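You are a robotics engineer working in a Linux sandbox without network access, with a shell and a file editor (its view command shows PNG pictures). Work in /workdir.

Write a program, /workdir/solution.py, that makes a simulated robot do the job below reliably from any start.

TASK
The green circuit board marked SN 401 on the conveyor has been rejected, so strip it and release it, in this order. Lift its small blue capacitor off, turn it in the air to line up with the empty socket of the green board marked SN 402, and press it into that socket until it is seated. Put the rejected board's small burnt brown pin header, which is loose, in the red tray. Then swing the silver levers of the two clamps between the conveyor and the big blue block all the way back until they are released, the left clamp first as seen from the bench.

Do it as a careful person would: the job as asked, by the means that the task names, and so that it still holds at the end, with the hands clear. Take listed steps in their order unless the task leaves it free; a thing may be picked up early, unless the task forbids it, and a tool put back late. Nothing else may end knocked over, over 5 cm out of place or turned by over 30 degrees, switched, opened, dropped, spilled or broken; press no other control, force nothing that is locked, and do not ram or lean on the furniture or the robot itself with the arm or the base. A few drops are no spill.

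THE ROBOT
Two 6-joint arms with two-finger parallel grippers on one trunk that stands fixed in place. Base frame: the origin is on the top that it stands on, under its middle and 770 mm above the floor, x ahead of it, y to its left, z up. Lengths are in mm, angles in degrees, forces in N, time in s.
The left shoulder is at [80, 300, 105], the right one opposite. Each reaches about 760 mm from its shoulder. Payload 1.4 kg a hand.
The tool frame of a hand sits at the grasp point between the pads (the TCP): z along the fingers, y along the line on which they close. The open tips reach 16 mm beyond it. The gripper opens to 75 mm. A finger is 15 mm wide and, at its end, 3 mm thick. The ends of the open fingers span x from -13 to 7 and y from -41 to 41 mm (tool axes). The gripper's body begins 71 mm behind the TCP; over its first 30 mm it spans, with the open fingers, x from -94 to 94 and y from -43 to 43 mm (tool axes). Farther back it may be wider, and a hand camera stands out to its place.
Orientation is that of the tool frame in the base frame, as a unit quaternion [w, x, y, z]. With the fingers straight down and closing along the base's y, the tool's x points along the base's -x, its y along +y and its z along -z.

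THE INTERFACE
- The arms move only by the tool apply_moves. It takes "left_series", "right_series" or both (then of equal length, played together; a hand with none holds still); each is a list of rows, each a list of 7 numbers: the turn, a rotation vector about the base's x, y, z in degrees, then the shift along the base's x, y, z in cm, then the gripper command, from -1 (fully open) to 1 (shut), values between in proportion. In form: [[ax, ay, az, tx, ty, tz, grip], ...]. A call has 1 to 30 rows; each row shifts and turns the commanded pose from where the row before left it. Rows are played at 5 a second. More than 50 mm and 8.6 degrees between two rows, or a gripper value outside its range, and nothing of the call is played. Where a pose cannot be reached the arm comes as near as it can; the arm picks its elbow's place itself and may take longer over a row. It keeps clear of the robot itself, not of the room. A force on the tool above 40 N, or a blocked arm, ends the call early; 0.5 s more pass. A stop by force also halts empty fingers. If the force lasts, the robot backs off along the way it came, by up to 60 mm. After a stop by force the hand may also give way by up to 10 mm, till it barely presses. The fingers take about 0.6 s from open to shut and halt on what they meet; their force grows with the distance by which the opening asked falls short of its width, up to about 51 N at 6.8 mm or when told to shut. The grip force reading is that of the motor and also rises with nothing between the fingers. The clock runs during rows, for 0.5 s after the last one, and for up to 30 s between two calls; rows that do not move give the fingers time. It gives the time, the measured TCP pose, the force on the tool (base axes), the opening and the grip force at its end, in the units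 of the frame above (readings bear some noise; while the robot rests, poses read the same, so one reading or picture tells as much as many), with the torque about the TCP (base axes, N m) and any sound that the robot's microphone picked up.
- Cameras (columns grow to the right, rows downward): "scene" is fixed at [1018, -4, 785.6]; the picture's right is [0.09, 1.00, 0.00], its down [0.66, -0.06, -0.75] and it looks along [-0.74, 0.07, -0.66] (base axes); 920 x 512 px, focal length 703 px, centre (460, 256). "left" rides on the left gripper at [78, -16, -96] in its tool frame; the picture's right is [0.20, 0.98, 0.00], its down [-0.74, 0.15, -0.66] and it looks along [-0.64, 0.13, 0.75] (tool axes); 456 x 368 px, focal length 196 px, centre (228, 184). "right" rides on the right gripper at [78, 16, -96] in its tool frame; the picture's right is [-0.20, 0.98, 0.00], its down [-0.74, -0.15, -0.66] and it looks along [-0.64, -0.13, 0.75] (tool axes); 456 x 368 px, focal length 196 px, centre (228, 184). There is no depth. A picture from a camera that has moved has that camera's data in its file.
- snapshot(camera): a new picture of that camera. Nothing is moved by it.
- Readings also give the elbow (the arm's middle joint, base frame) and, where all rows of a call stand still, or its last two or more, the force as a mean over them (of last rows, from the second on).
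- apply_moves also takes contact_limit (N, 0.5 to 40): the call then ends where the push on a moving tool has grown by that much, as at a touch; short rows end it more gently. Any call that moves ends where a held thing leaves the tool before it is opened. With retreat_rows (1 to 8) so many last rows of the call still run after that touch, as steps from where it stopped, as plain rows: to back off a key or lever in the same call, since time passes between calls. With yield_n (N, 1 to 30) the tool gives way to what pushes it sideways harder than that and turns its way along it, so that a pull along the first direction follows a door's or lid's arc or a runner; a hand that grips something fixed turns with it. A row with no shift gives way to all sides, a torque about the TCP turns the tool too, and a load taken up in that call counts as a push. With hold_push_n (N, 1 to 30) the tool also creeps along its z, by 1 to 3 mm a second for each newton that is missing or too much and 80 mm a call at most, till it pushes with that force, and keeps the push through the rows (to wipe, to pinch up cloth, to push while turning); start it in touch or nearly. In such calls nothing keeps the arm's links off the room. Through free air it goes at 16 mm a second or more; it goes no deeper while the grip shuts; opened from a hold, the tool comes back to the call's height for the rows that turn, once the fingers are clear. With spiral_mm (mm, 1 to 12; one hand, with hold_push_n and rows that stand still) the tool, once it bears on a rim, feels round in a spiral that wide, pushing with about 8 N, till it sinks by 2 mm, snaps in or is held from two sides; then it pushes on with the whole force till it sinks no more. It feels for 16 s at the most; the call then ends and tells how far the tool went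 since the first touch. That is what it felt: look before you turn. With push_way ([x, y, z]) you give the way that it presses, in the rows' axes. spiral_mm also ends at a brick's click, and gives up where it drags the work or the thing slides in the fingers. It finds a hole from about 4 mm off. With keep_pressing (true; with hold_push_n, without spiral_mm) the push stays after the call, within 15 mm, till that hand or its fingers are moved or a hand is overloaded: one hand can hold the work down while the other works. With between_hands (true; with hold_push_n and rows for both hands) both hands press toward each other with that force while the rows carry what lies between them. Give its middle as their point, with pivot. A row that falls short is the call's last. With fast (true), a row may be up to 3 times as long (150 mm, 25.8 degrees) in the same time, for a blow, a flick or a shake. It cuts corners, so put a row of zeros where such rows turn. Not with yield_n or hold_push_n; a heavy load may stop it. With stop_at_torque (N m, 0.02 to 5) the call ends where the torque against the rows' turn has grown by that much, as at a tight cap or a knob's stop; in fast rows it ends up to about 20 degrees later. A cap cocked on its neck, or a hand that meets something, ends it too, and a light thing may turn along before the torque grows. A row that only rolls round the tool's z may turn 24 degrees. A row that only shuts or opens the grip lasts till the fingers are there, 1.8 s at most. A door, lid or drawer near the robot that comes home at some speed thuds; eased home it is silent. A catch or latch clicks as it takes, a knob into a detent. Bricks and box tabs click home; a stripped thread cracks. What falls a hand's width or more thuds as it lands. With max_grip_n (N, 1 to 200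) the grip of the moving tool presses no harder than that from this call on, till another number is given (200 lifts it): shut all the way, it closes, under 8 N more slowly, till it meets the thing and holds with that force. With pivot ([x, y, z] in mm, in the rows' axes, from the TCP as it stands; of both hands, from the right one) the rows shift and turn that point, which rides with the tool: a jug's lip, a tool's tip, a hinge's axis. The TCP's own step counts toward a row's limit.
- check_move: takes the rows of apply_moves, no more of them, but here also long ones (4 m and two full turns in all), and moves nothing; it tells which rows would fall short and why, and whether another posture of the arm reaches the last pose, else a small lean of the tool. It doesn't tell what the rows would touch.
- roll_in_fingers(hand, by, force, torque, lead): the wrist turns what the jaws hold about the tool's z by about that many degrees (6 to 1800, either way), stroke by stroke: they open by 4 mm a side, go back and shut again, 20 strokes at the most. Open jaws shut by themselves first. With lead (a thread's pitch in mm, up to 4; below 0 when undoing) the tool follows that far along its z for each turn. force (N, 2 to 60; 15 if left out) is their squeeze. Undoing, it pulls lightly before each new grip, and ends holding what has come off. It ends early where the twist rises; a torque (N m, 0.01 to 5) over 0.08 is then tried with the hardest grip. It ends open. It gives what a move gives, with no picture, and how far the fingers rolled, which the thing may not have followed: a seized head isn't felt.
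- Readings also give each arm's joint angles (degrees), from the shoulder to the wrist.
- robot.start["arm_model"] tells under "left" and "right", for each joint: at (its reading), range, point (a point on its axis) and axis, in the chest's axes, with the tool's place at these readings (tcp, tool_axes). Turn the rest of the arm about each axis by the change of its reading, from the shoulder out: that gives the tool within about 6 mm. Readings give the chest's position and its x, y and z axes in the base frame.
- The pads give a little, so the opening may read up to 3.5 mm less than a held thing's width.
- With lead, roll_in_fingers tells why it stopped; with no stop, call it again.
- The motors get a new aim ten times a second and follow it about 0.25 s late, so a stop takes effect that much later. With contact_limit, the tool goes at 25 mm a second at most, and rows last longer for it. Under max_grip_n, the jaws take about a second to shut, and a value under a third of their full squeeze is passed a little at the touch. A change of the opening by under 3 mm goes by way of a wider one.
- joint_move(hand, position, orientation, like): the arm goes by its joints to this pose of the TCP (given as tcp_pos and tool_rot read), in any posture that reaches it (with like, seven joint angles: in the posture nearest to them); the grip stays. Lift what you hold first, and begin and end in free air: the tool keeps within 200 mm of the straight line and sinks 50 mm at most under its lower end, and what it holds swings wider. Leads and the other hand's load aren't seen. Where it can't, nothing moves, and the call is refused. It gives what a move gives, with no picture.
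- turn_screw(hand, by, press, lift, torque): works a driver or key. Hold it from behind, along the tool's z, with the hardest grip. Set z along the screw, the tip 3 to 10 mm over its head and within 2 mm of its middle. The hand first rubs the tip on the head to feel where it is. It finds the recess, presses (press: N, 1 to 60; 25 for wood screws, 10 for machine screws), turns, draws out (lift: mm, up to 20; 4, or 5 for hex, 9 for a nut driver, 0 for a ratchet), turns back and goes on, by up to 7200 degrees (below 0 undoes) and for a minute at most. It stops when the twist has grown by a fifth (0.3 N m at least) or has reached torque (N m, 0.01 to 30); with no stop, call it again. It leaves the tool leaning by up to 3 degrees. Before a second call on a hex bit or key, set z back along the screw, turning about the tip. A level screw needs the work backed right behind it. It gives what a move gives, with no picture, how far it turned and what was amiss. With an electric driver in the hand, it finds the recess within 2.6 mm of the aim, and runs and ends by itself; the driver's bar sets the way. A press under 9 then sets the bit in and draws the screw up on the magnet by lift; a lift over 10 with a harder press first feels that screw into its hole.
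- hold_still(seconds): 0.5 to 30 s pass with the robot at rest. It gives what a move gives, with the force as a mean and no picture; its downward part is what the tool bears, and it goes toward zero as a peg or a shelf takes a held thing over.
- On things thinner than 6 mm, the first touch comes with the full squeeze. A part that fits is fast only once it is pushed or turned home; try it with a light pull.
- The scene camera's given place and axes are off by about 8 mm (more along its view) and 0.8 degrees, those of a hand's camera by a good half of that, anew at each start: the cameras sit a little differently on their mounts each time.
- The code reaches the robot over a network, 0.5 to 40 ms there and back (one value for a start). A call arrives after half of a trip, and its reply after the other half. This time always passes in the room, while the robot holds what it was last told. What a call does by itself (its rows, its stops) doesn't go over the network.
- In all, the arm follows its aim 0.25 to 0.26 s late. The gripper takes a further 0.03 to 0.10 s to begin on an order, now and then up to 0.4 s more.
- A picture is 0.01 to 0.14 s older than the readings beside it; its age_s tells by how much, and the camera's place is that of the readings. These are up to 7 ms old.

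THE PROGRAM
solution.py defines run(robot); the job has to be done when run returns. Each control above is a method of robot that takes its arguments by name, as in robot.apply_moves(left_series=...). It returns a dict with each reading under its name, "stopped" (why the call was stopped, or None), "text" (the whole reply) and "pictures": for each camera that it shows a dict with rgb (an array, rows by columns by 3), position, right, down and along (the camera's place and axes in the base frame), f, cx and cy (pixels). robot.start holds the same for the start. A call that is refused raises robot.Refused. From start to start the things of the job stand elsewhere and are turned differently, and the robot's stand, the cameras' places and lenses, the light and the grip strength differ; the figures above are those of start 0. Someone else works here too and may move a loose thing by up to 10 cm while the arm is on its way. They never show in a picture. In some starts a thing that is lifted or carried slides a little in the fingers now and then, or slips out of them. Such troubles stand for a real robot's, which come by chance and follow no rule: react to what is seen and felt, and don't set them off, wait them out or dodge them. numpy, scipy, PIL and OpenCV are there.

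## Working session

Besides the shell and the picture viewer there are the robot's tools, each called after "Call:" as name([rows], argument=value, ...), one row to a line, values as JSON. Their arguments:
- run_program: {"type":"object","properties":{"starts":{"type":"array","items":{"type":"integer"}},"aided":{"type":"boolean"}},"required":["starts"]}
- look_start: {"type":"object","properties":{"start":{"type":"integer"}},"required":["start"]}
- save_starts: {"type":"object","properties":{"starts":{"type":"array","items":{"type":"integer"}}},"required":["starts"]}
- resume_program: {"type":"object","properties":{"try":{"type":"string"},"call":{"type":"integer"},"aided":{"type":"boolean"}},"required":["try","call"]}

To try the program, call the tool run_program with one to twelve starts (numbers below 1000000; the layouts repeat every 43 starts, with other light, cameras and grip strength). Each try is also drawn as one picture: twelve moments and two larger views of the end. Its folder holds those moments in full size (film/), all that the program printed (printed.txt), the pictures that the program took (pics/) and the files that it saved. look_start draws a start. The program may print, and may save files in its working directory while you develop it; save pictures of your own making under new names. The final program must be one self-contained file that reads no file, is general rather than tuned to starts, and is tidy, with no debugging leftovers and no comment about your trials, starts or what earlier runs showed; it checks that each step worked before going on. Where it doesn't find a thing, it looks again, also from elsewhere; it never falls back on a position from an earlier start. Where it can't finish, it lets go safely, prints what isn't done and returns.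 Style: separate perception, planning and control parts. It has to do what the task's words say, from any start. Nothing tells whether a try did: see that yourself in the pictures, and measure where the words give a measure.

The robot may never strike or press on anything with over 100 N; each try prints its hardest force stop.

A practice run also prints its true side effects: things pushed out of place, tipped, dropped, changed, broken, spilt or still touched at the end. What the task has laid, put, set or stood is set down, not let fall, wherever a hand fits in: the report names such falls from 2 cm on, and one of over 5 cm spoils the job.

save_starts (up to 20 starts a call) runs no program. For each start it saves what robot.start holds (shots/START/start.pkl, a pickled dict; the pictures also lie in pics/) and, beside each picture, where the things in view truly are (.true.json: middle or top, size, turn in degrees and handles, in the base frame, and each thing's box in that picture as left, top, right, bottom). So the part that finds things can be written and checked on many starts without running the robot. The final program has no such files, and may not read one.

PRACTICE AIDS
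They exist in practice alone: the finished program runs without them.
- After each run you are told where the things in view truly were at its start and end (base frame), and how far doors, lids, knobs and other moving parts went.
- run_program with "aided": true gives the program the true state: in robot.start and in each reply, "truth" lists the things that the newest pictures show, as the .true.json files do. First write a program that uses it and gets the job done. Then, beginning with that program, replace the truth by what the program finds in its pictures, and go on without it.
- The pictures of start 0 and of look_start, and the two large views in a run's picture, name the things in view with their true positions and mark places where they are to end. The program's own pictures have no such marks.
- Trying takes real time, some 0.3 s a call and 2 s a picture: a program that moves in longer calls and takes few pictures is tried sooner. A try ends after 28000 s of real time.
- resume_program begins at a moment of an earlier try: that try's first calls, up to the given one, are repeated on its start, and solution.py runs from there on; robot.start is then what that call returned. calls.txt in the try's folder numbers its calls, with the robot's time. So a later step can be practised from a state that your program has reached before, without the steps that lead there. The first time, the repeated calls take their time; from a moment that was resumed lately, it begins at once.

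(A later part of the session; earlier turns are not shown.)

```bash
cd /workdir; cat src/e_fingers.py src/f_shapes.py src/g_cell.py src/k_chain.py
```

```text
# The edges of the wide open fingers that stand out in the left hand's camera (tool frame).
FINGER_OUTLINES = np.array([
    [(6.2, -50.4, -25.3), (6, -45, -11.8), (5.8, -40.3, 14.6), (6.4, -37.5, 15.2),
     (-5.1, -37.5, 14.7), (-19.9, -37.6, -2.4)],
    [(2.8, 58.2, -31.3), (3.6, 47.6, -8.6), (7.2, 39.7, 14.2), (4.9, 38.1, 15.6),
     (-4.8, 37.8, 14.6), (-20.7, 37.3, -5.3)]])
# Cuts through a finger: their z, the x of its back, and its thickness. Its front is at x = 7.
FINGER_CUTS = np.array([(16, -5, 3), (8, -11, 5), (0, -17, 7), (-8, -23, 9), (-20, -31, 14),
                        (-32, -39, 20), (-46, -48, 28), (-66, -52, 27)], float)
GRIPPER_BODY = Part((-94, -48, -101), (8, 48, -66))
FULL_OPENING = 75.0


def finger_corners(opening):
    corners = np.array([(x, opening / 2 + y, z) for z, back, thickness in FINGER_CUTS
                        for x, y in ((7, 0), (7, thickness), (back, 0), (back, 0.4 * thickness))])
    return corners, corners * [1, -1, 1]


def finger_boxes(opening):
    return [Part(np.minimum(low, high), np.maximum(low, high)) for corners in finger_corners(opening + 2)
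            for low, high in zip(corners[1::4], corners[6::4])]


def fit_fingers(views, side):
    """Where the open fingers truly are, in views whose cameras are given in the tool frame."""
    parts = [Part(start, end, DARK, "line", (outline[0] + outline[-1]) / 2)
             for outline in FINGER_OUTLINES * [1, 1 if side == "left" else -1, 1]
             for start, end in zip(outline, outline[1:])]
    fits = [fit_model(views, parts, np.eye(4), [5, 5, 5, 0.5, 0.5, 0.5], 10, start=pose([x, y, 0]))
            for x, y in itertools.product((-8, 0, 8), repeat=2)]
    return max(fits, key=lambda fit: fit.count)


def mask_gripper(view, tool, opening):
    """Mark what a gripper hides in a view as not usable."""
    for corners in (*finger_corners(opening), corners_of(GRIPPER_BODY)):
        pixels, depth = view.project(apply(tool, corners))
        if depth.min() > 5:
            cv2.fillConvexPoly(view.usable, cv2.convexHull(np.rint(pixels).astype(np.int32)), 0)
    view.usable = cv2.erode(view.usable, np.ones((3, 3), np.uint8))


def fit_held(view, thing, held, opening):
    """Where a thing lies between the fingers, in a view whose camera is given in the tool frame."""
    view.usable = np.ones_like(view.usable)
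    blockers = [(finger_boxes(opening), np.eye(4))]
    fit = fit_model([view], thing.parts, held, [2, 0.7, 2, 1, 3, 1], 4, blockers=blockers)
    if fit.support < 0.7:
        slid = [pose([x, 0, z], turn([0, pitch, 0])) @ held
                for x, z, pitch in itertools.product((-6, 0, 6), (-6, 0, 6), (-15, 0, 15))]
        fits = [fit_model([view], thing.parts, guess, [4, 0.7, 4, 1, 8, 1], 6, blockers=blockers)
                for guess in slid]
        fit = max(fit, *fits, key=lambda fit: fit.support * fit.count)
    return fit


Match = namedtuple("Match", "pose overlap shown")


class Blob:
    """A patch of one colour in a view, filled out to its hull, to lay silhouettes over."""

    def __init__(self, view, contour):
        self.view = view
        left, top, width, height = cv2.boundingRect(contour)
        margin = 4 + int(0.7 * max(width, height))
        self.corner = np.maximum([left - margin, top - margin], 0)
        self.usable = view.usable[self.corner[1]:top + height + margin, self.corner[0]:left + width + margin]
        self.mask = self.fill(contour[:, 0])
        self.area = cv2.countNonZero(self.mask)
        self.middle = self.middle_of(self.mask)

    def fill(self, pixels):
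        hull = cv2.convexHull(np.rint((pixels - self.corner) * 16).astype(np.int32))
        return cv2.fillConvexPoly(np.zeros_like(self.usable), hull, 1, shift=4) & self.usable

    def middle_of(self, mask):
        moments = cv2.moments(mask, True)
        return self.corner + np.array([moments["m10"], moments["m01"]]) / max(moments["m00"], 1)

    def silhouette(self, corners, frame):
        return self.fill(self.view.project(apply(frame, corners))[0])

    def overlap(self, corners, frame):
        drawn = self.silhouette(corners, frame)
        return cv2.countNonZero(drawn & self.mask) / max(cv2.countNonZero(drawn | self.mask), 1)

    def centred(self, corners, frame):
        """A pose shifted on its level so that its silhouette is centred on the blob."""
        height = apply(frame, corners)[:, 2].mean()
        middle = self.view.ground(self.middle, height)
        frame = pose(middle - apply(frame, corners).mean(0)) @ frame
        for _ in range(2):
            drawn = self.silhouette(corners, frame)
            if drawn.any():
                frame = pose(middle - self.view.ground(self.middle_of(drawn), height)) @ frame
        return frame

    def improve(self, corners, frame):
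        """Shift and turn a pose on its level for as long as the overlap grows."""
        best = self.overlap(corners, frame)
        for step in np.array([8, 4, 2, 1]) * np.ptp(corners[:, 0]) / 100:
            angle = 100 * step / np.ptp(corners[:, 0])
            moves = [flat_pose((sign * step * x, sign * step * y, 0), sign * angle * z)
                     for x, y, z in np.eye(3) for sign in (1, -1)]
            for _ in range(6):
                trials = [pose(frame[:3, 3]) @ move @ pose(-frame[:3, 3]) @ frame for move in moves]
                overlaps = [self.overlap(corners, trial) for trial in trials]
                if max(overlaps) <= best:
                    break
                best, frame = max(overlaps), trials[int(np.argmax(overlaps))]
        pixels = self.view.project(apply(frame, corners))[0].astype(np.float32)
        return Match(frame, best, self.area / max(cv2.contourArea(cv2.convexHull(pixels)), 1))


def find_shape(view, thing, level, near, radius):
    """The best match of a thing's coloured silhouette, resting on a level near a place."""
    mask = thing.colour(cv2.GaussianBlur(view.rgb, (0, 0), 0.7)).astype(np.uint8) & view.usable
    mask = cv2.morphologyEx(mask, cv2.MORPH_CLOSE, np.ones((3, 3), np.uint8))
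    mask = cv2.morphologyEx(mask, cv2.MORPH_OPEN, np.ones((3, 3), np.uint8))
    corners, best = thing.corners, Match(None, 0.0, 0.0)
    for contour in cv2.findContours(mask, cv2.RETR_EXTERNAL, cv2.CHAIN_APPROX_SIMPLE)[0]:
        blob = Blob(view, contour)
        place = view.ground(blob.middle, level + np.ptp(corners[:, 2]) / 2)
        expected = np.prod(np.ptp(corners, axis=0)[:2]) * (view.focal / view.project(place)[1]) ** 2
        if np.linalg.norm((place - near)[:2]) > radius or not 0.2 < blob.area / expected < 4:
            continue
        for stance in thing.stances:
            starts = [blob.centred(corners, flat_pose((0, 0, level), yaw) @ stance)
                      for yaw in range(0, 180, 15)]
            starts.sort(key=lambda start: -blob.overlap(corners, start))
            best = max(best, *(blob.improve(corners, start) for start in starts[:2]),
                       key=lambda match: match.overlap)
    return best


def colour_share(view, thing, frame):
    """How much of what a view shows of a thing's silhouette has the thing's colour."""
    pixels, depth = view.project(apply(frame, thing.corners))
    hull = cv2.convexHull(np.rint(pixels).astype(np.int32))
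    inside = cv2.fillConvexPoly(np.zeros_like(view.usable), hull, 1) & view.usable
    if depth.min() < 10 or inside.sum() < 0.4 * cv2.contourArea(hull):
        return 0.0
    return float(np.mean(thing.colour(view.rgb[inside > 0])))


def find_lever(view, station, clamp):
    """The best fit of a clamp's gleaming lever, at whatever angle it stands."""

    def merit(fit):
        pixels = view.project(apply(fit.pose, np.outer(np.linspace(8, 23, 8), ROD)))[0]
        gleam = view.sample(view.rgb, pixels[None]).min(-1)
        return fit.support * np.mean((gleam / 255) ** 2)

    return max((fit_model([view], LEVER, station @ flat_pose(PIVOTS[clamp], swing), [2, 2, 1.5, 0.5, 0.5, 20], 5)
                for swing in np.linspace(0, CLAMPED, 7)), key=merit)


class Cell:
    """What is known of where the things are and how the levers stand, kept up from views."""

    def __init__(self):
        self.places = {}
        self.pivots = dict(PIVOTS)
        self.swings = dict.fromkeys(PIVOTS, CLAMPED)

    @property
    def station(self):
        return self.places[REJECTED] @ STATION

    def lever(self, clamp, swing=None):
        return self.station @ flat_pose(self.pivots[clamp], self.swings[clamp] if swing is None else swing)

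    def bearer(self, position):
        """The board or tray that lies under a position, if any."""
        for thing in (TRAY, SPARE, REJECTED):
            if thing in self.places:
                local = apply(inverse(self.places[thing]), position)
                if np.all(np.abs(local[:2]) < thing.parts[0].high[:2]) and local[2] > -20:
                    return thing
        return None

    def level_under(self, position):
        bearer = self.bearer(position)
        if bearer is None:
            return CONVEYOR_HEIGHT if position[2] > CONVEYOR_HEIGHT - 20 else 0.0
        return self.places[bearer][2, 3] + (TRAY_FLOOR if bearer is TRAY else 0)

    def put(self, thing, place):
        """Note where a thing is; what lies on it goes with it."""
        if thing.colour and abs(wrap(yaw_of(place) - yaw_of(self.places.get(thing, place)))) > 90:
            place = place @ flat_pose((0, 0, 0), 180)
        for rider in (CAPACITOR, HEADER):
            if rider in self.places and self.bearer(self.places[rider][:3, 3]) is thing:
                self.places[rider] = place @ inverse(self.places[thing]) @ self.places[rider]
        self.places[thing] = place

    def blockers(self, *things):
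        return [(thing.parts, self.places[thing]) for thing in things if thing in self.places]

    def read_overview(self, view, things):
        """Look for some things in a view of the whole cell. Gives those that were found."""
        found = []
        for thing in things:
            if thing is REJECTED:
                place = self.overview_board(view, CONVEYOR_HEIGHT, (400, -450), (780, 450), range(-120, -59, 5))
            elif thing is SPARE:
                place = self.overview_board(view, BOARD_THICKNESS, (-100, -600), (500, 600), range(0, 360, 6))
            else:
                place = self.find_loose(view, thing, np.array([300, 0, 0]), 650)
            if place is not None:
                self.put(thing, place)
                found.append(thing)
        return found

    @staticmethod
    def overview_board(view, height, low, high, yaws):
        fits = [fit_model([view], BOARD, guess, [10, 10, 8, 1, 1, 5], 4)
                for guess in board_guesses(view, height, low, high, yaws)]
        best = max(fits, key=lambda fit: fit.support, default=None)
        if best is None or best.support < 0.45:
            return None
        middle = view.ground(view.project(best.pose[:3, 3])[0], height)
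        return flat_pose(middle, yaw_of(best.pose))

    def find_board(self, view, board, near, pivot, radius):
        """A board's pose in a hand's view, whose camera may be off about a pivot, or None."""
        blockers = self.blockers(CAPACITOR, HEADER)
        if board in self.places:
            fit = fit_model([view], BOARD, self.places[board], [4, 4, 3, 1.5, 1.5, 1.5], 6, pivot, blockers)
            if fit.support > 0.65 and fit.count > 80:
                return fit.pose
        if radius > 0:
            height, yaws = ((CONVEYOR_HEIGHT, range(-120, -59, 5)) if board is REJECTED
                            else (BOARD_THICKNESS, range(0, 360, 6)))
            fit = search_board(view, height, near, radius, yaws, pivot, blockers)
            if fit.support > 0.55 and fit.count > 80:
                return fit.pose
        return None

    def find_loose(self, view, thing, near, radius):
        """The pose of the tray or of a small part within a radius of a place, or None."""
        known = self.places.get(thing)
        levels = {0.0} if thing is TRAY else {0.0, CONVEYOR_HEIGHT}
        if known is not None and thing is not TRAY:
            level = self.level_under(known[:3, 3])
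            levels = {level} | {other for other in levels if abs(other - level) > 20}
        guesses = []
        for level in levels:
            match = find_shape(view, thing, level, near, radius)
            if match.overlap > 0.6 and match.shown > 0.45 and self.can_rest(match.pose, level):
                guesses.append((match.overlap, match.pose))
        if thing is TRAY:
            return guesses[0][1] if guesses else None
        if known is not None:
            guesses.append((0.0, known))
        best, place = 0.5, None
        for overlap, guess in guesses:
            fit = fit_model([view], thing.parts, guess, [2.5, 2.5, 0.6, 0.7, 0.7, 6], 4,
                            blockers=self.blockers(REJECTED, SPARE))
            merit = max(fit.support, 0.7 * overlap) + 0.2 * overlap
            if merit > best and (overlap or fit.support > 0.7) and colour_share(view, thing, fit.pose) > 0.4:
                best, place = merit, fit.pose
        return place

    def can_rest(self, place, level):
        """Whether the bench or the conveyor, whichever is on that level, lies under a place."""
        if REJECTED not in self.places:
            return True
        depth = apply(inverse(self.station), place[:3, 3])[0]
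        return -110 < depth < 85 if level > CONVEYOR_HEIGHT / 2 else depth < BENCH_EDGE

    def read_lever(self, view, clamp):
        """Note where a clamp's lever is and how it stands. Tells whether the view shows it."""
        fit = find_lever(view, self.station, clamp)
        if fit.support < 0.6 or fit.count < 8:
            return False
        lever = inverse(self.station) @ fit.pose
        self.pivots[clamp], self.swings[clamp] = lever[:3, 3], float(np.clip(yaw_of(lever), 0, CLAMPED))
        return True


# ======================================================================================
# Planning
# ======================================================================================


def tool_axes(heading, tilt, roll=0.0):
    """Fingers that lean forward from straight down; at no roll the camera is underneath."""
    return Rotation.from_euler("ZYZ", [heading, 180 - tilt, roll], degrees=True).as_matrix()


class Chain:
    """An arm's six joints: heading, shoulder, elbow, wrist pitch, wrist sway and roll."""

    AXES = np.array([[0, 0, 1], [0, 1, 0], [0, 1, 0], [0, 1, 0], [1, 0, 0], [0, 0, 1]], float)
    LEAST_BEND = 15.0

    def __init__(self, model, chest):
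        moving = [k for k, (low, high) in enumerate(model["range"]) if high > low]
        points = np.array(model["point"])[moving] + chest
        axes = np.array(model["axis"])[moving]
        tool = pose(np.add(model["tcp"], chest),
                    Rotation.from_matrix(np.transpose(model["tool_axes"])).as_matrix())
        wrist = points[5] + axes[5] * np.dot(points[4] - points[5], axes[5])
        self.foot = np.r_[points[0, :2], points[1, 2]]
        self.hand = apply(inverse(tool), wrist)
        self.links = np.linalg.norm(np.diff([self.foot, *points[1:4], wrist], axis=0), axis=1)
        joints = self.joints_for(tool)
        signs = np.sign(np.einsum("kij,kj,ki->k", self.frames(joints)[:6, :3, :3], self.AXES, axes))
        spans = np.array(model["range"])[moving] - np.array(model["at"])[moving, None]
        self.limits = np.sort(joints[:, None] + signs[:, None] * spans, axis=1)
        self.limits[2, 0] = self.LEAST_BEND

    def frames(self, joints):
        """The frame after each joint, and the tool's; for one posture or an array of them."""
        joints = np.asarray(joints, float)
        steps = np.tile(np.eye(4), joints.shape[:-1] + (7, 1, 1))
        steps[..., :6, :3, :3] = turn((joints[..., None] * self.AXES).reshape(-1, 3)).reshape(
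            joints.shape + (3, 3))
        steps[..., 0, :3, 3] = self.foot
        steps[..., 1, 0, 3] = self.links[0]
        steps[..., 2:5, 2, 3] = self.links[1:]
        steps[..., 6, :3, 3] = -self.hand
        for k in range(1, 7):
            steps[..., k, :, :] = steps[..., k - 1, :, :] @ steps[..., k, :, :]
        return steps

    def tool(self, joints):
        return self.frames(joints)[..., 6, :, :]

    def joints_for(self, tools):
        """The posture, elbow up, for one or more tool poses; stretched out where they are too far."""
        tools = np.asarray(tools)
        x, y, z = np.moveaxis(tools[..., :3, :3] @ self.hand + tools[..., :3, 3] - self.foot, -1, 0)
        heading = np.arctan2(y, x)
        cos, sin = np.cos(heading)[..., None], np.sin(heading)[..., None]
        ahead = cos * tools[..., 0, :3] + sin * tools[..., 1, :3]
        across = cos * tools[..., 1, :3] - sin * tools[..., 0, :3]
        pitch = np.arctan2(ahead[..., 2], tools[..., 2, 2]) % (2 * np.pi)
        sway = -np.arcsin(np.clip(across[..., 2], -1, 1))
        roll = np.arctan2(across[..., 0], across[..., 1])
        offset, upper, fore, last = self.links
        out, up = np.hypot(x, y) - offset - last * np.sin(pitch), z - last * np.cos(pitch)
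        elbow = np.arccos(np.clip((out ** 2 + up ** 2 - upper ** 2 - fore ** 2) / (2 * upper * fore), -1, 1))
        shoulder = np.arctan2(out, up) - np.arctan2(fore * np.sin(elbow), upper + fore * np.cos(elbow))
        return np.degrees(np.stack([heading, shoulder, elbow, pitch - shoulder - elbow, sway, roll], -1))

    def slack(self, joints):
        """How far the nearest joint is from its end."""
        return np.minimum(joints - self.limits[:, 0], self.limits[:, 1] - joints).min(-1)
```

```bash
cd /workdir; cat src/l_room.py src/m_plans.py src/p_hand.py
```

```text
# The furniture, in the station's frame.
FURNITURE = [
    Part((-82, -900, -400), (500, 900, 2)), Part((-105, -900, -400), (-82, 900, -12)),
    Part((245, -200, 0), (500, 250, 200)),
    Part((86, 46, 0), (128, 114, 36)), Part((86, -82, 0), (128, -13, 34)),
    Part((-570, 425, -160), (-220, 900, -10)), Part((-620, -900, -160), (-190, -505, -60))]
# Where furniture may stand as long as the station has not been found, in the base frame.
UNSEEN_FURNITURE = [Part((410, -900, 0), (900, 900, 215)), Part((-200, 340, 0), (410, 900, 150)),
                    Part((-200, -900, 0), (410, -380, 100))]
BENCH_AND_POLE = [block(0, 0, 3000, 3000, 100, foot=-100), block(0, 0, 36, 36, 1000), block(0, 0, 84, 84, 95)]
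CLAMP_ARM = [Part((-4, -4, -8), (4, 52, 0)), Part((-17, 40, -45), (4, 55, 0))]
CLAMP_HANDLE = [Part((-4, -22, 0), (15, 4, 15))]
BULK = {
    REJECTED: BOARD[1:2], SPARE: BOARD[:2], CAPACITOR: CAPACITOR.parts[:1],
    HEADER: [block(0, 0, 18, 10, 11, foot=-2.5)],
    TRAY: [block(x, y, length, width, 32) for x, y, length, width in
           [(78, 0, 4, 110), (-78, 0, 4, 110), (0, 53, 160, 4), (0, -53, 160, 4)]]}

# Balls round an arm: (number of the joint frame, centre, radius). The tool's frame is number 6.
ARM_BALLS = [(1, (0, 0, 130), 42), (2, (0, 0, 0), 48), (2, (-20, 0, 65), 45), (2, (-20, 0, 125), 42),
             (2, (-10, 0, 190), 42), (3, (0, 0, 0), 42), (3, (-40, 0, 74), 36), (4, (0, 0, 0), 36),
             (6, (-44, 0, -125), 34), (6, (-68, -22, -82), 30), (6, (-68, 22, -82), 30),
             (6, (-18, -22, -84), 28), (6, (-18, 22, -84), 28), (6, (-62, 0, -52), 20),
             (6, (10, 0, -118), 16), (6, (45, -10, -112), 14), (6, (85, -17, -103), 15)]
FOOT_BALLS = np.array([(0, 0, -85, 40), (0, 0, -45, 40), (0, 0, 0, 45)], float)


def obstacles(cell, without=None):
    """The boxes that an arm has to keep clear of, as (parts, pose)."""
    boxes = [(BENCH_AND_POLE, np.eye(4))]
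    boxes += [(BULK[thing], place) for thing, place in cell.places.items() if thing is not without]
    if REJECTED not in cell.places:
        return boxes + [(UNSEEN_FURNITURE, np.eye(4))]
    boxes += [(CLAMP_ARM + CLAMP_HANDLE, cell.lever(clamp)) for clamp in PIVOTS if clamp != without]
    return boxes + [(FURNITURE, cell.station)]


class Body:
    """An arm with its fingers and its load, wrapped in balls."""

    def __init__(self, chain, side, opening, load=()):
        self.chain = chain
        fingers = np.concatenate(finger_corners(opening))
        balls = [(number, np.multiply(centre, [1, 1 if side == "left" else -1, 1]), radius)
                 for number, centre, radius in ARM_BALLS] + [(6, point, 0) for point in (*fingers, *load)]
        self.numbers, self.centres, self.radii = (np.array(column) for column in zip(*balls))
        self.tips = np.r_[np.zeros(len(ARM_BALLS)), fingers[:, 2] >= 0, np.ones(len(load))] > 0

    def centres_in(self, postures):
        frames = self.chain.frames(postures)[..., self.numbers, :3, :]
        return np.einsum("...kij,kj->...ki", frames[..., :3], self.centres) + frames[..., 3]

    def balls(self, posture):
        arm = np.c_[self.centres_in(posture), self.radii][:len(ARM_BALLS)]
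        return np.r_[arm, FOOT_BALLS + [*self.chain.foot, 0]]


def joint_distance(first, second):
    return np.linalg.norm((first - second) * [1, 1, 0.8, 0.5, 0.4, 0.3], axis=-1)


class Space:
    """The free space of one arm among boxes and the balls of the other arm."""

    def __init__(self, body, boxes, balls):
        self.body, self.chain = body, body.chain
        pairs = [(part, frame) for parts, frame in boxes for part in parts]
        self.into = inverse([frame @ pose(np.add(part.low, part.high) / 2) for part, frame in pairs])
        self.halves = np.array([np.subtract(part.high, part.low) / 2 for part, _ in pairs])
        self.balls = np.r_[balls, FOOT_BALLS + [*self.chain.foot, 0]]

    def clearance(self, postures, touching=False):
        """The least gap in each posture. When `touching`, the tips and the load may graze a floor."""
        centres = self.body.centres_in(np.atleast_2d(postures))
        grazing = self.body.tips & touching
        centres[:, grazing, 2] += 5
        gaps = np.full(centres.shape[:2], np.inf)
        for into, half in zip(self.into, self.halves):
            beyond = np.abs(apply(into, centres)) - half
            gaps = np.minimum(gaps, np.linalg.norm(np.maximum(beyond, 0), axis=-1) + np.minimum(beyond.max(-1), 0))
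        for ball in self.balls:
            gaps = np.minimum(gaps, np.linalg.norm(centres - ball[:3], axis=-1) - ball[3])
        gaps -= self.body.radii
        return np.where(grazing & (gaps > 0), np.inf, gaps).min(-1)

    def ease(self, tools, margin=12.0, touching=True):
        """For each series of tool poses, how well the arm can take them all: 1 with room to spare."""
        postures = self.chain.joints_for(tools)
        ease = np.minimum(self.chain.slack(postures).min(-1) / 10, 1)
        for index in range(postures.shape[1]):
            open_to = ease > 0
            if open_to.any():
                ease[open_to] = np.minimum(ease[open_to], self.clearance(postures[open_to, index], touching) / margin)
        return ease

    def route(self, start, goal, margin=25.0):
        """Postures from start to goal between which the joints can move evenly, or None."""
        ends = np.array([start, goal])
        allowed = np.minimum(self.clearance(ends) - 3, margin)

        def free(first, second):
            postures = np.linspace(first, second, 2 + int(joint_distance(first, second) / 2.5))
            needed = np.min(allowed + 1.5 * joint_distance(postures[:, None], ends), 1)
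            return np.all(self.clearance(postures) >= np.minimum(needed, margin))

        if free(start, goal):
            return [start, goal]
        chance = np.random.default_rng(0)
        for count, spread in ((40, 12), (100, 25), (250, 45)):
            vias = start + (goal - start) * np.clip(chance.uniform(-0.3, 1.3, (count, 1)), 0, 1)
            vias += chance.normal(0, spread, (count, 6))
            vias = vias[(self.chain.slack(vias) > 6) & (self.clearance(vias) > margin)]
            firsts = [via for via in vias if free(start, via)]
            lasts = [via for via in vias if free(via, goal)]
            ways = sorted((np.array([start, first, last, goal]) for first in firsts for last in lasts),
                          key=lambda way: joint_distance(way[1:], way[:-1]).sum())
            for way in ways[:200]:
                if free(way[1], way[2]):
                    return list(way)
        return None


FEASIBLE = 0.3
Grasp = namedtuple("Grasp", "tool width cost")


def best_of(ease, costs):
    """The index of the feasible choice whose ease most outweighs its cost, or None."""
    if len(ease) == 0 or ease.max() < FEASIBLE:
        return None
    return int(np.argmax(np.where(ease < FEASIBLE, -np.inf, ease - costs)))


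def approach(tools):
    """For one or more tool poses: hovering behind and above, close above, and the pose itself."""
    series = np.stack([tools] * 3, -3)
    series[..., 0, :2, 3] -= 40 * tools[..., :2, 2]
    series[..., :2, 2, 3] += [40, 16]
    return series


def plan_view_of(space, target, distance, lean=0.0, aside=0.0):
    """A tool pose from which the hand's camera sees a place, as near to a wanted lean as may be."""
    outward = bearing(target - space.chain.foot)
    choices = list(itertools.product(range(0, 71, 5), range(-60, 61, 20), (1, 1.3, 0.75)))
    tools = np.array([pose(target, tool_axes(outward + swing, tilt)) @ pose([-25, 0, -distance * scale])
                      for tilt, swing, scale in choices])
    costs = np.array([abs(tilt - lean) / 150 + abs(swing - aside) / 200 + abs(scale - 1) / 2
                      for tilt, swing, scale in choices])
    best = best_of(space.ease(tools[:, None], 40, False) - 0.3, costs)
    return None if best is None else tools[best]


def grasps_for(thing):
    """Ways to take a small part from above: across its width or its length, at any lean."""
    length, width, _ = np.ptp(thing.corners, axis=0)
    floor, side_cost, end_cost = (-1.0, 0.0, 0.25) if thing is CAPACITOR else (-3.0, 0.3, 0.0)
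    grasps = []
    for heading, tilt in itertools.product(range(0, 360, 90), range(-10, 67, 2)):
        axes = tool_axes(heading, tilt)
        pad, lowest = axes @ [1, 0, 9], min((axes @ [x, 0, 16])[2] for x in (-5, 7))
        span, cost = (length, end_cost) if heading % 180 else (width, side_cost)
        grasps.append(Grasp(pose([-pad[0], -pad[1], floor - lowest], axes), span, cost + abs(tilt - 20) / 120))
    return grasps


def opening_for(width):
    return min(width + 10 + 0.7 * width, FULL_OPENING)


def targets_for(thing, cell):
    """The poses in which a small part may be left, and what each costs."""
    if thing is CAPACITOR:
        return np.array([cell.places[SPARE] @ flat_pose((0, 0, 0), yaw) @ SEAT for yaw in (0, 180)]), np.zeros(2)
    choices = list(itertools.product((-45, 0, 45), (-20, 0, 20), range(0, 360, 30), (0, -25, 25)))
    targets = [cell.places[TRAY] @ flat_pose([x, y, TRAY_FLOOR + 4.5 + abs(roll) / 10], yaw)
               @ pose(rotation=turn([roll, 0, 0])) for x, y, yaw, roll in choices]
    return np.array(targets), np.array([abs(x) / 250 + abs(y) / 120 + abs(roll) / 200 for x, y, _, roll in choices])


def plan_placing(space, held, targets, costs):
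    """Where to leave a held part, and how easy that is; None if no target can be reached."""
    tools = targets @ inverse(held)
    ease = space.ease(approach(tools))
    best = best_of(ease, costs + np.degrees(np.arccos(-tools[:, 2, 2])) / 200)
    return (None, ease.max()) if best is None else (best, ease[best])


def plan_picks(space_for, sides, thing, cell, direct=True):
    """The grasps that lift a part, the best first, as (merit, side, grasp).

    If `direct`, only those with which the same hand can also leave it at its target.
    """
    targets, costs = targets_for(thing, cell)
    grasps, picks = grasps_for(thing), []
    for side, width in itertools.product(sides, {grasp.width for grasp in grasps}):
        space = space_for(side, opening_for(width), thing)
        fitting = [grasp for grasp in grasps if grasp.width == width]
        eases = space.ease(approach(cell.places[thing] @ np.array([grasp.tool for grasp in fitting])))
        for ease, grasp in sorted(zip(eases, fitting), key=lambda pair: pair[1].cost - pair[0]):
            if ease < FEASIBLE or (picks and ease - grasp.cost < max(pick[0] for pick in picks)):
                continue
            if direct:
                ease = min(ease, plan_placing(space, inverse(grasp.tool), targets, costs)[1])
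            if ease >= FEASIBLE:
                picks.append((ease - grasp.cost, side, grasp))
    return sorted(picks, key=lambda pick: -pick[0])


def free_spots(cell):
    """Places on the bench where a small part can be set down and taken again."""
    spots = np.array([(x, y, 0) for x in range(150, 400, 35) for y in range(-315, 316, 35)], float)
    free = apply(inverse(cell.station), spots)[:, 0] < BENCH_EDGE - 45
    for thing in (SPARE, TRAY):
        beyond = np.abs(apply(inverse(cell.places[thing]), spots)[:, :2]) - thing.parts[0].high[:2]
        free &= beyond.max(1) > 50
    return spots[free]


def plan_stopover(space_for, side, thing, held, width, cell):
    """A pose on the bench that the holding hand reaches, and from which the target can be reached.

    The part is set down already lined up with its target wherever that is possible.
    """
    targets, _ = targets_for(thing, cell)
    turns = np.arange(0, 360, 30)
    choices = list(itertools.product(free_spots(cell), turns))
    stops = np.array([flat_pose(spot, yaw_of(targets[0]) + angle) @ thing.stances[0] for spot, angle in choices])
    if len(stops) == 0:
        return None
    ease = space_for(side, opening_for(width), thing).ease(approach(stops @ inverse(held)))
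    merits = ease - np.array([abs(wrap(angle, 180)) / 100 for _, angle in choices])
    merits -= np.linalg.norm((stops - targets[0])[:, :2, 3], axis=1) / 1500
    trial, best, best_merit = copy.copy(cell), None, -np.inf
    for index in [index for index in np.argsort(-merits) if ease[index] >= FEASIBLE][:40]:
        trial.places = {**cell.places, thing: stops[index]}
        onward = plan_picks(space_for, ("left", "right"), thing, trial)
        if onward and min(merits[index], onward[0][0]) > best_merit:
            best, best_merit = stops[index], min(merits[index], onward[0][0])
        if best_merit > min(0.7, merits[index]):
            break
    return best


def plan_press(space, top):
    """A pose in which the shut fingers bear on a point, under the wrist so that it does not give."""
    outward = bearing(top - space.chain.foot)
    choices = list(itertools.product((10, 20, 0), range(-90, 91, 30)))
    tools = np.array([pose(top, tool_axes(outward + swing, tilt)) @ pose([-5, 0, -16]) for tilt, swing in choices])
    best = best_of(space.ease(approach(tools)), np.array([abs(tilt - 10) / 40 + abs(swing) / 400 for tilt, swing in choices]))
    return None if best is None else tools[best]


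LEVER_OPENING, OVERSWING = 20.0, 7.0


def lever_grip(lever, heading, tilt):
    """The tool pose that holds a lever's rod flat between the pads."""
    rod, along = lever[:3, :3] @ ROD, tool_axes(heading, tilt)[:, 2]
    across = unit(np.cross(rod, along))
    axes = np.c_[np.cross(across, along), across, along]
    return pose(lever[:3, 3] + 19 * rod, axes) @ pose([-1, 0, -8])


def lever_approach(grip):
    return np.array([raised(grip @ pose([0, 0, -back]), up) for back, up in ((60, 25), (25, 10), (0, 0))])


Swing = namedtuple("Swing", "side headings tilt")


def swing_grips(swing, cell, clamp, angles):
    """The tool poses that take a lever through some angles."""
    headings = np.interp(angles, (0, CLAMPED), swing.headings)
    return [lever_grip(cell.lever(clamp, angle), heading, swing.tilt) for angle, heading in zip(angles, headings)]


def plan_swing(space_for, sides, cell, clamp):
    """The hand, and its lean and headings, that swing a lever all the way back most easily."""
    angles = np.linspace(cell.swings[clamp], -OVERSWING, 6)
    swings, eases, costs = [], [], []
    for side in sides:
        spaces = [space_for(side, LEVER_OPENING if index in (0, 5) else 7, clamp,
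                            [(CLAMP_ARM, cell.lever(clamp, max(angle, 0)))]) for index, angle in enumerate(angles)]
        outward = bearing(cell.lever(clamp)[:3, 3] - spaces[0].chain.foot)
        choices = list(itertools.product((-15, 0, 15, 30), (-15, 0, 15), range(40, 85, 2)))
        own = [Swing(side, (outward + last, outward + first), tilt) for first, last, tilt in choices]
        grips = [swing_grips(swing, cell, clamp, angles) for swing in own]
        series = [np.array([lever_approach(poses[index]) if index in (0, 5) else [poses[index]] for poses in grips])
                  for index in range(len(angles))]
        swings += own
        eases += list(np.min([space.ease(tools) for space, tools in zip(spaces, series)], 0))
        costs += [(abs(first) + abs(last)) / 300 + tilt / 100 for first, last, tilt in choices]
    best = best_of(np.array(eases), np.array(costs))
    return None if best is None else swings[best]


# ======================================================================================
# Control
# ======================================================================================


class Trouble(Exception):
    """A step did not go as planned."""


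Sighting = namedtuple("Sighting", "motors board height visit")
Load = namedtuple("Load", "thing held width")


class Hand:
    """An arm, steered in true coordinates: the motors' readings plus the errors it has learnt."""

    def __init__(self, robot, side):
        self.robot, self.side = robot, side
        self.motors = Chain(robot.start["arm_model"][side], np.array(robot.start["chest position"]))
        self.chain = copy.copy(self.motors)
        self.errors = np.zeros(7)
        self.sightings = []
        self.load = None
        self.prepared = False
        self.outward = 1 if side == "left" else -1
        self.rest = np.array([65.0 * self.outward, -20, 85, 70, 0, 0])
        self.note(robot.start)
        self.aim = self.reading
        self.grip = -1.0
        self.given_mount = inverse(self.reading) @ View(robot.start["pictures"][side]).camera
        self.mount = self.given_mount

    def note(self, reply):
        rotation = Rotation.from_quat(np.roll(reply[f"{self.side}_tool_rot"], -1)).as_matrix()
        self.reading = pose(reply[f"{self.side}_tcp_pos"], rotation)
        self.force = np.array(reply[f"{self.side}_ft_force"])
        self.opening = reply[f"{self.side}_gripper_width"]

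    @property
    def posture(self):
        return self.motors.joints_for(self.reading) + self.errors[:6]

    @property
    def aimed_posture(self):
        return self.motors.joints_for(self.aim) + self.errors[:6]

    @property
    def tool(self):
        return self.chain.tool(self.posture)

    @property
    def goal(self):
        """The true pose that the tool was last told to take."""
        return self.chain.tool(self.aimed_posture)

    @property
    def body(self):
        load = apply(self.load.held, self.load.thing.corners) if self.load else ()
        return Body(self.chain, self.side, self.opening, load)

    def grips(self, width):
        return -4 < self.opening - width < 2.5

    def play(self, postures):
        """Run through postures, one row each."""
        targets = self.motors.tool(np.array(postures) - self.errors[:6])
        for first in range(0, len(targets), 30):
            batch = [self.aim, *targets[first:first + 30]]
            rows = [[*turn_of(after @ inverse(before)).tolist(), *((after - before)[:3, 3] / 10).tolist(), self.grip]
                    for before, after in zip(batch, batch[1:])]
            try:
                reply = self.robot.apply_moves(**{f"{self.side}_series": rows})
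            except self.robot.Refused as refusal:
                raise Trouble(f"a move was refused: {refusal}") from refusal
            self.note(reply)
            self.aim = self.reading if reply["stopped"] else batch[-1]
            if self.load and self.opening < self.load.width / 2:
                lost, self.load = self.load.thing, None
                raise Trouble(f"{lost.name} has left the fingers")
            if reply["stopped"]:
                raise Trouble(f"the {self.side} arm was stopped: {reply['stopped']}")

    def follow(self, way, speed):
        """Go along a way of postures, easing in and out; speed is that of the tool in mm/s."""
        dense = np.concatenate([np.linspace(a, b, 12, endpoint=False) for a, b in zip(way, way[1:])] + [way[-1:]])
        tools = self.chain.tool(dense)
        shifts = np.linalg.norm(np.diff(tools[:, :3, 3], axis=0), axis=1)
        turns = Rotation.from_matrix(tools[1:, :3, :3] @ tools[:-1, :3, :3].transpose(0, 2, 1))
        lengths = np.r_[0, np.cumsum(np.maximum(shifts, 5.5 * np.degrees(turns.magnitude())) + 1e-6)]
        count = int(lengths[-1] / (speed / 5)) + 1
        pace = np.ones(count) if count < 2 else np.r_[0.3, 0.7, np.ones(count - 1), 0.7, 0.3]
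        stations = np.cumsum(pace) / pace.sum() * lengths[-1]
        self.play(np.array([np.interp(stations, lengths, joint) for joint in dense.T]).T)

    def glide(self, *targets, speed=60.0):
        """Move the tool in straight lines through some poses."""
        poses = [self.goal, *targets]
        way = self.chain.joints_for([blend(first, second, share) for first, second in zip(poses, poses[1:])
                                     for share in np.linspace(0, 1, 6)[1:]])
        if self.chain.slack(way).min() < -12:
            raise Trouble(f"the {self.side} arm does not reach there")
        self.follow([self.aimed_posture, *way], speed)

    def nudge(self, shift, speed=30.0):
        self.glide(pose(shift) @ self.goal, speed=speed)

    def settle(self, target, tolerance, tries=4):
        """Glide to a pose and then make up for what the joints' friction leaves of the way."""
        self.glide(target, speed=30)
        for _ in range(tries):
            error = (target - self.tool)[:3, 3]
            if np.linalg.norm(error * [1, 1, 0.5]) < tolerance:
                break
            self.nudge(0.7 * np.clip(error, -3, 3))

    def set_opening(self, opening):
        self.grip = float(1 - 2 * opening / FULL_OPENING)
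        self.play([self.aimed_posture])

    def look(self):
        """A view from the hand's camera, placed as well as is known, with the gripper masked."""
        view = View(self.robot.snapshot(camera=self.side)["pictures"][self.side])
        self.reading = view.camera @ inverse(self.given_mount)
        view.camera = self.tool @ self.mount
        mask_gripper(view, self.tool, self.opening)
        return view

    def learn(self, board, height, visit):
        """Refit the arm's errors to a new sighting of a level board of known height.

        Sightings of one visit show the board at one place. Gives the shift of what was just seen.
        """
        before = self.tool
        self.sightings.append(Sighting(self.posture - self.errors[:6], inverse(before) @ board, height, visit))
        motors, boards, heights, visits = (np.array(column) for column in zip(*self.sightings))
        same = (visits[:, None] == visits) / np.sum(visits[:, None] == visits, 1, keepdims=True)
        weights = np.where(visits == visit, 1.0, 0.4)[:, None]

        def misfit(errors):
            seen = self.motors.tool(motors + errors[:6]) @ boards
            level = np.c_[seen[:, 2, 3] + errors[6] - heights, 110 * seen[:, :2, 2]]
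            places = np.c_[seen[:, :2, 3], 110 * seen[:, :2, 0]]
            return np.r_[(weights * np.c_[level, places - same @ places]).ravel(),
                         errors / [0.7, 1, 1.2, 2, 2.5, 2.5, 3]]

        self.errors = least_squares(misfit, self.errors, loss="soft_l1", f_scale=2).x
        self.chain.foot = self.motors.foot + [0, 0, self.errors[6]]
        self.chain.limits = self.motors.limits + self.errors[:6, None]
        return self.tool @ inverse(before)
```

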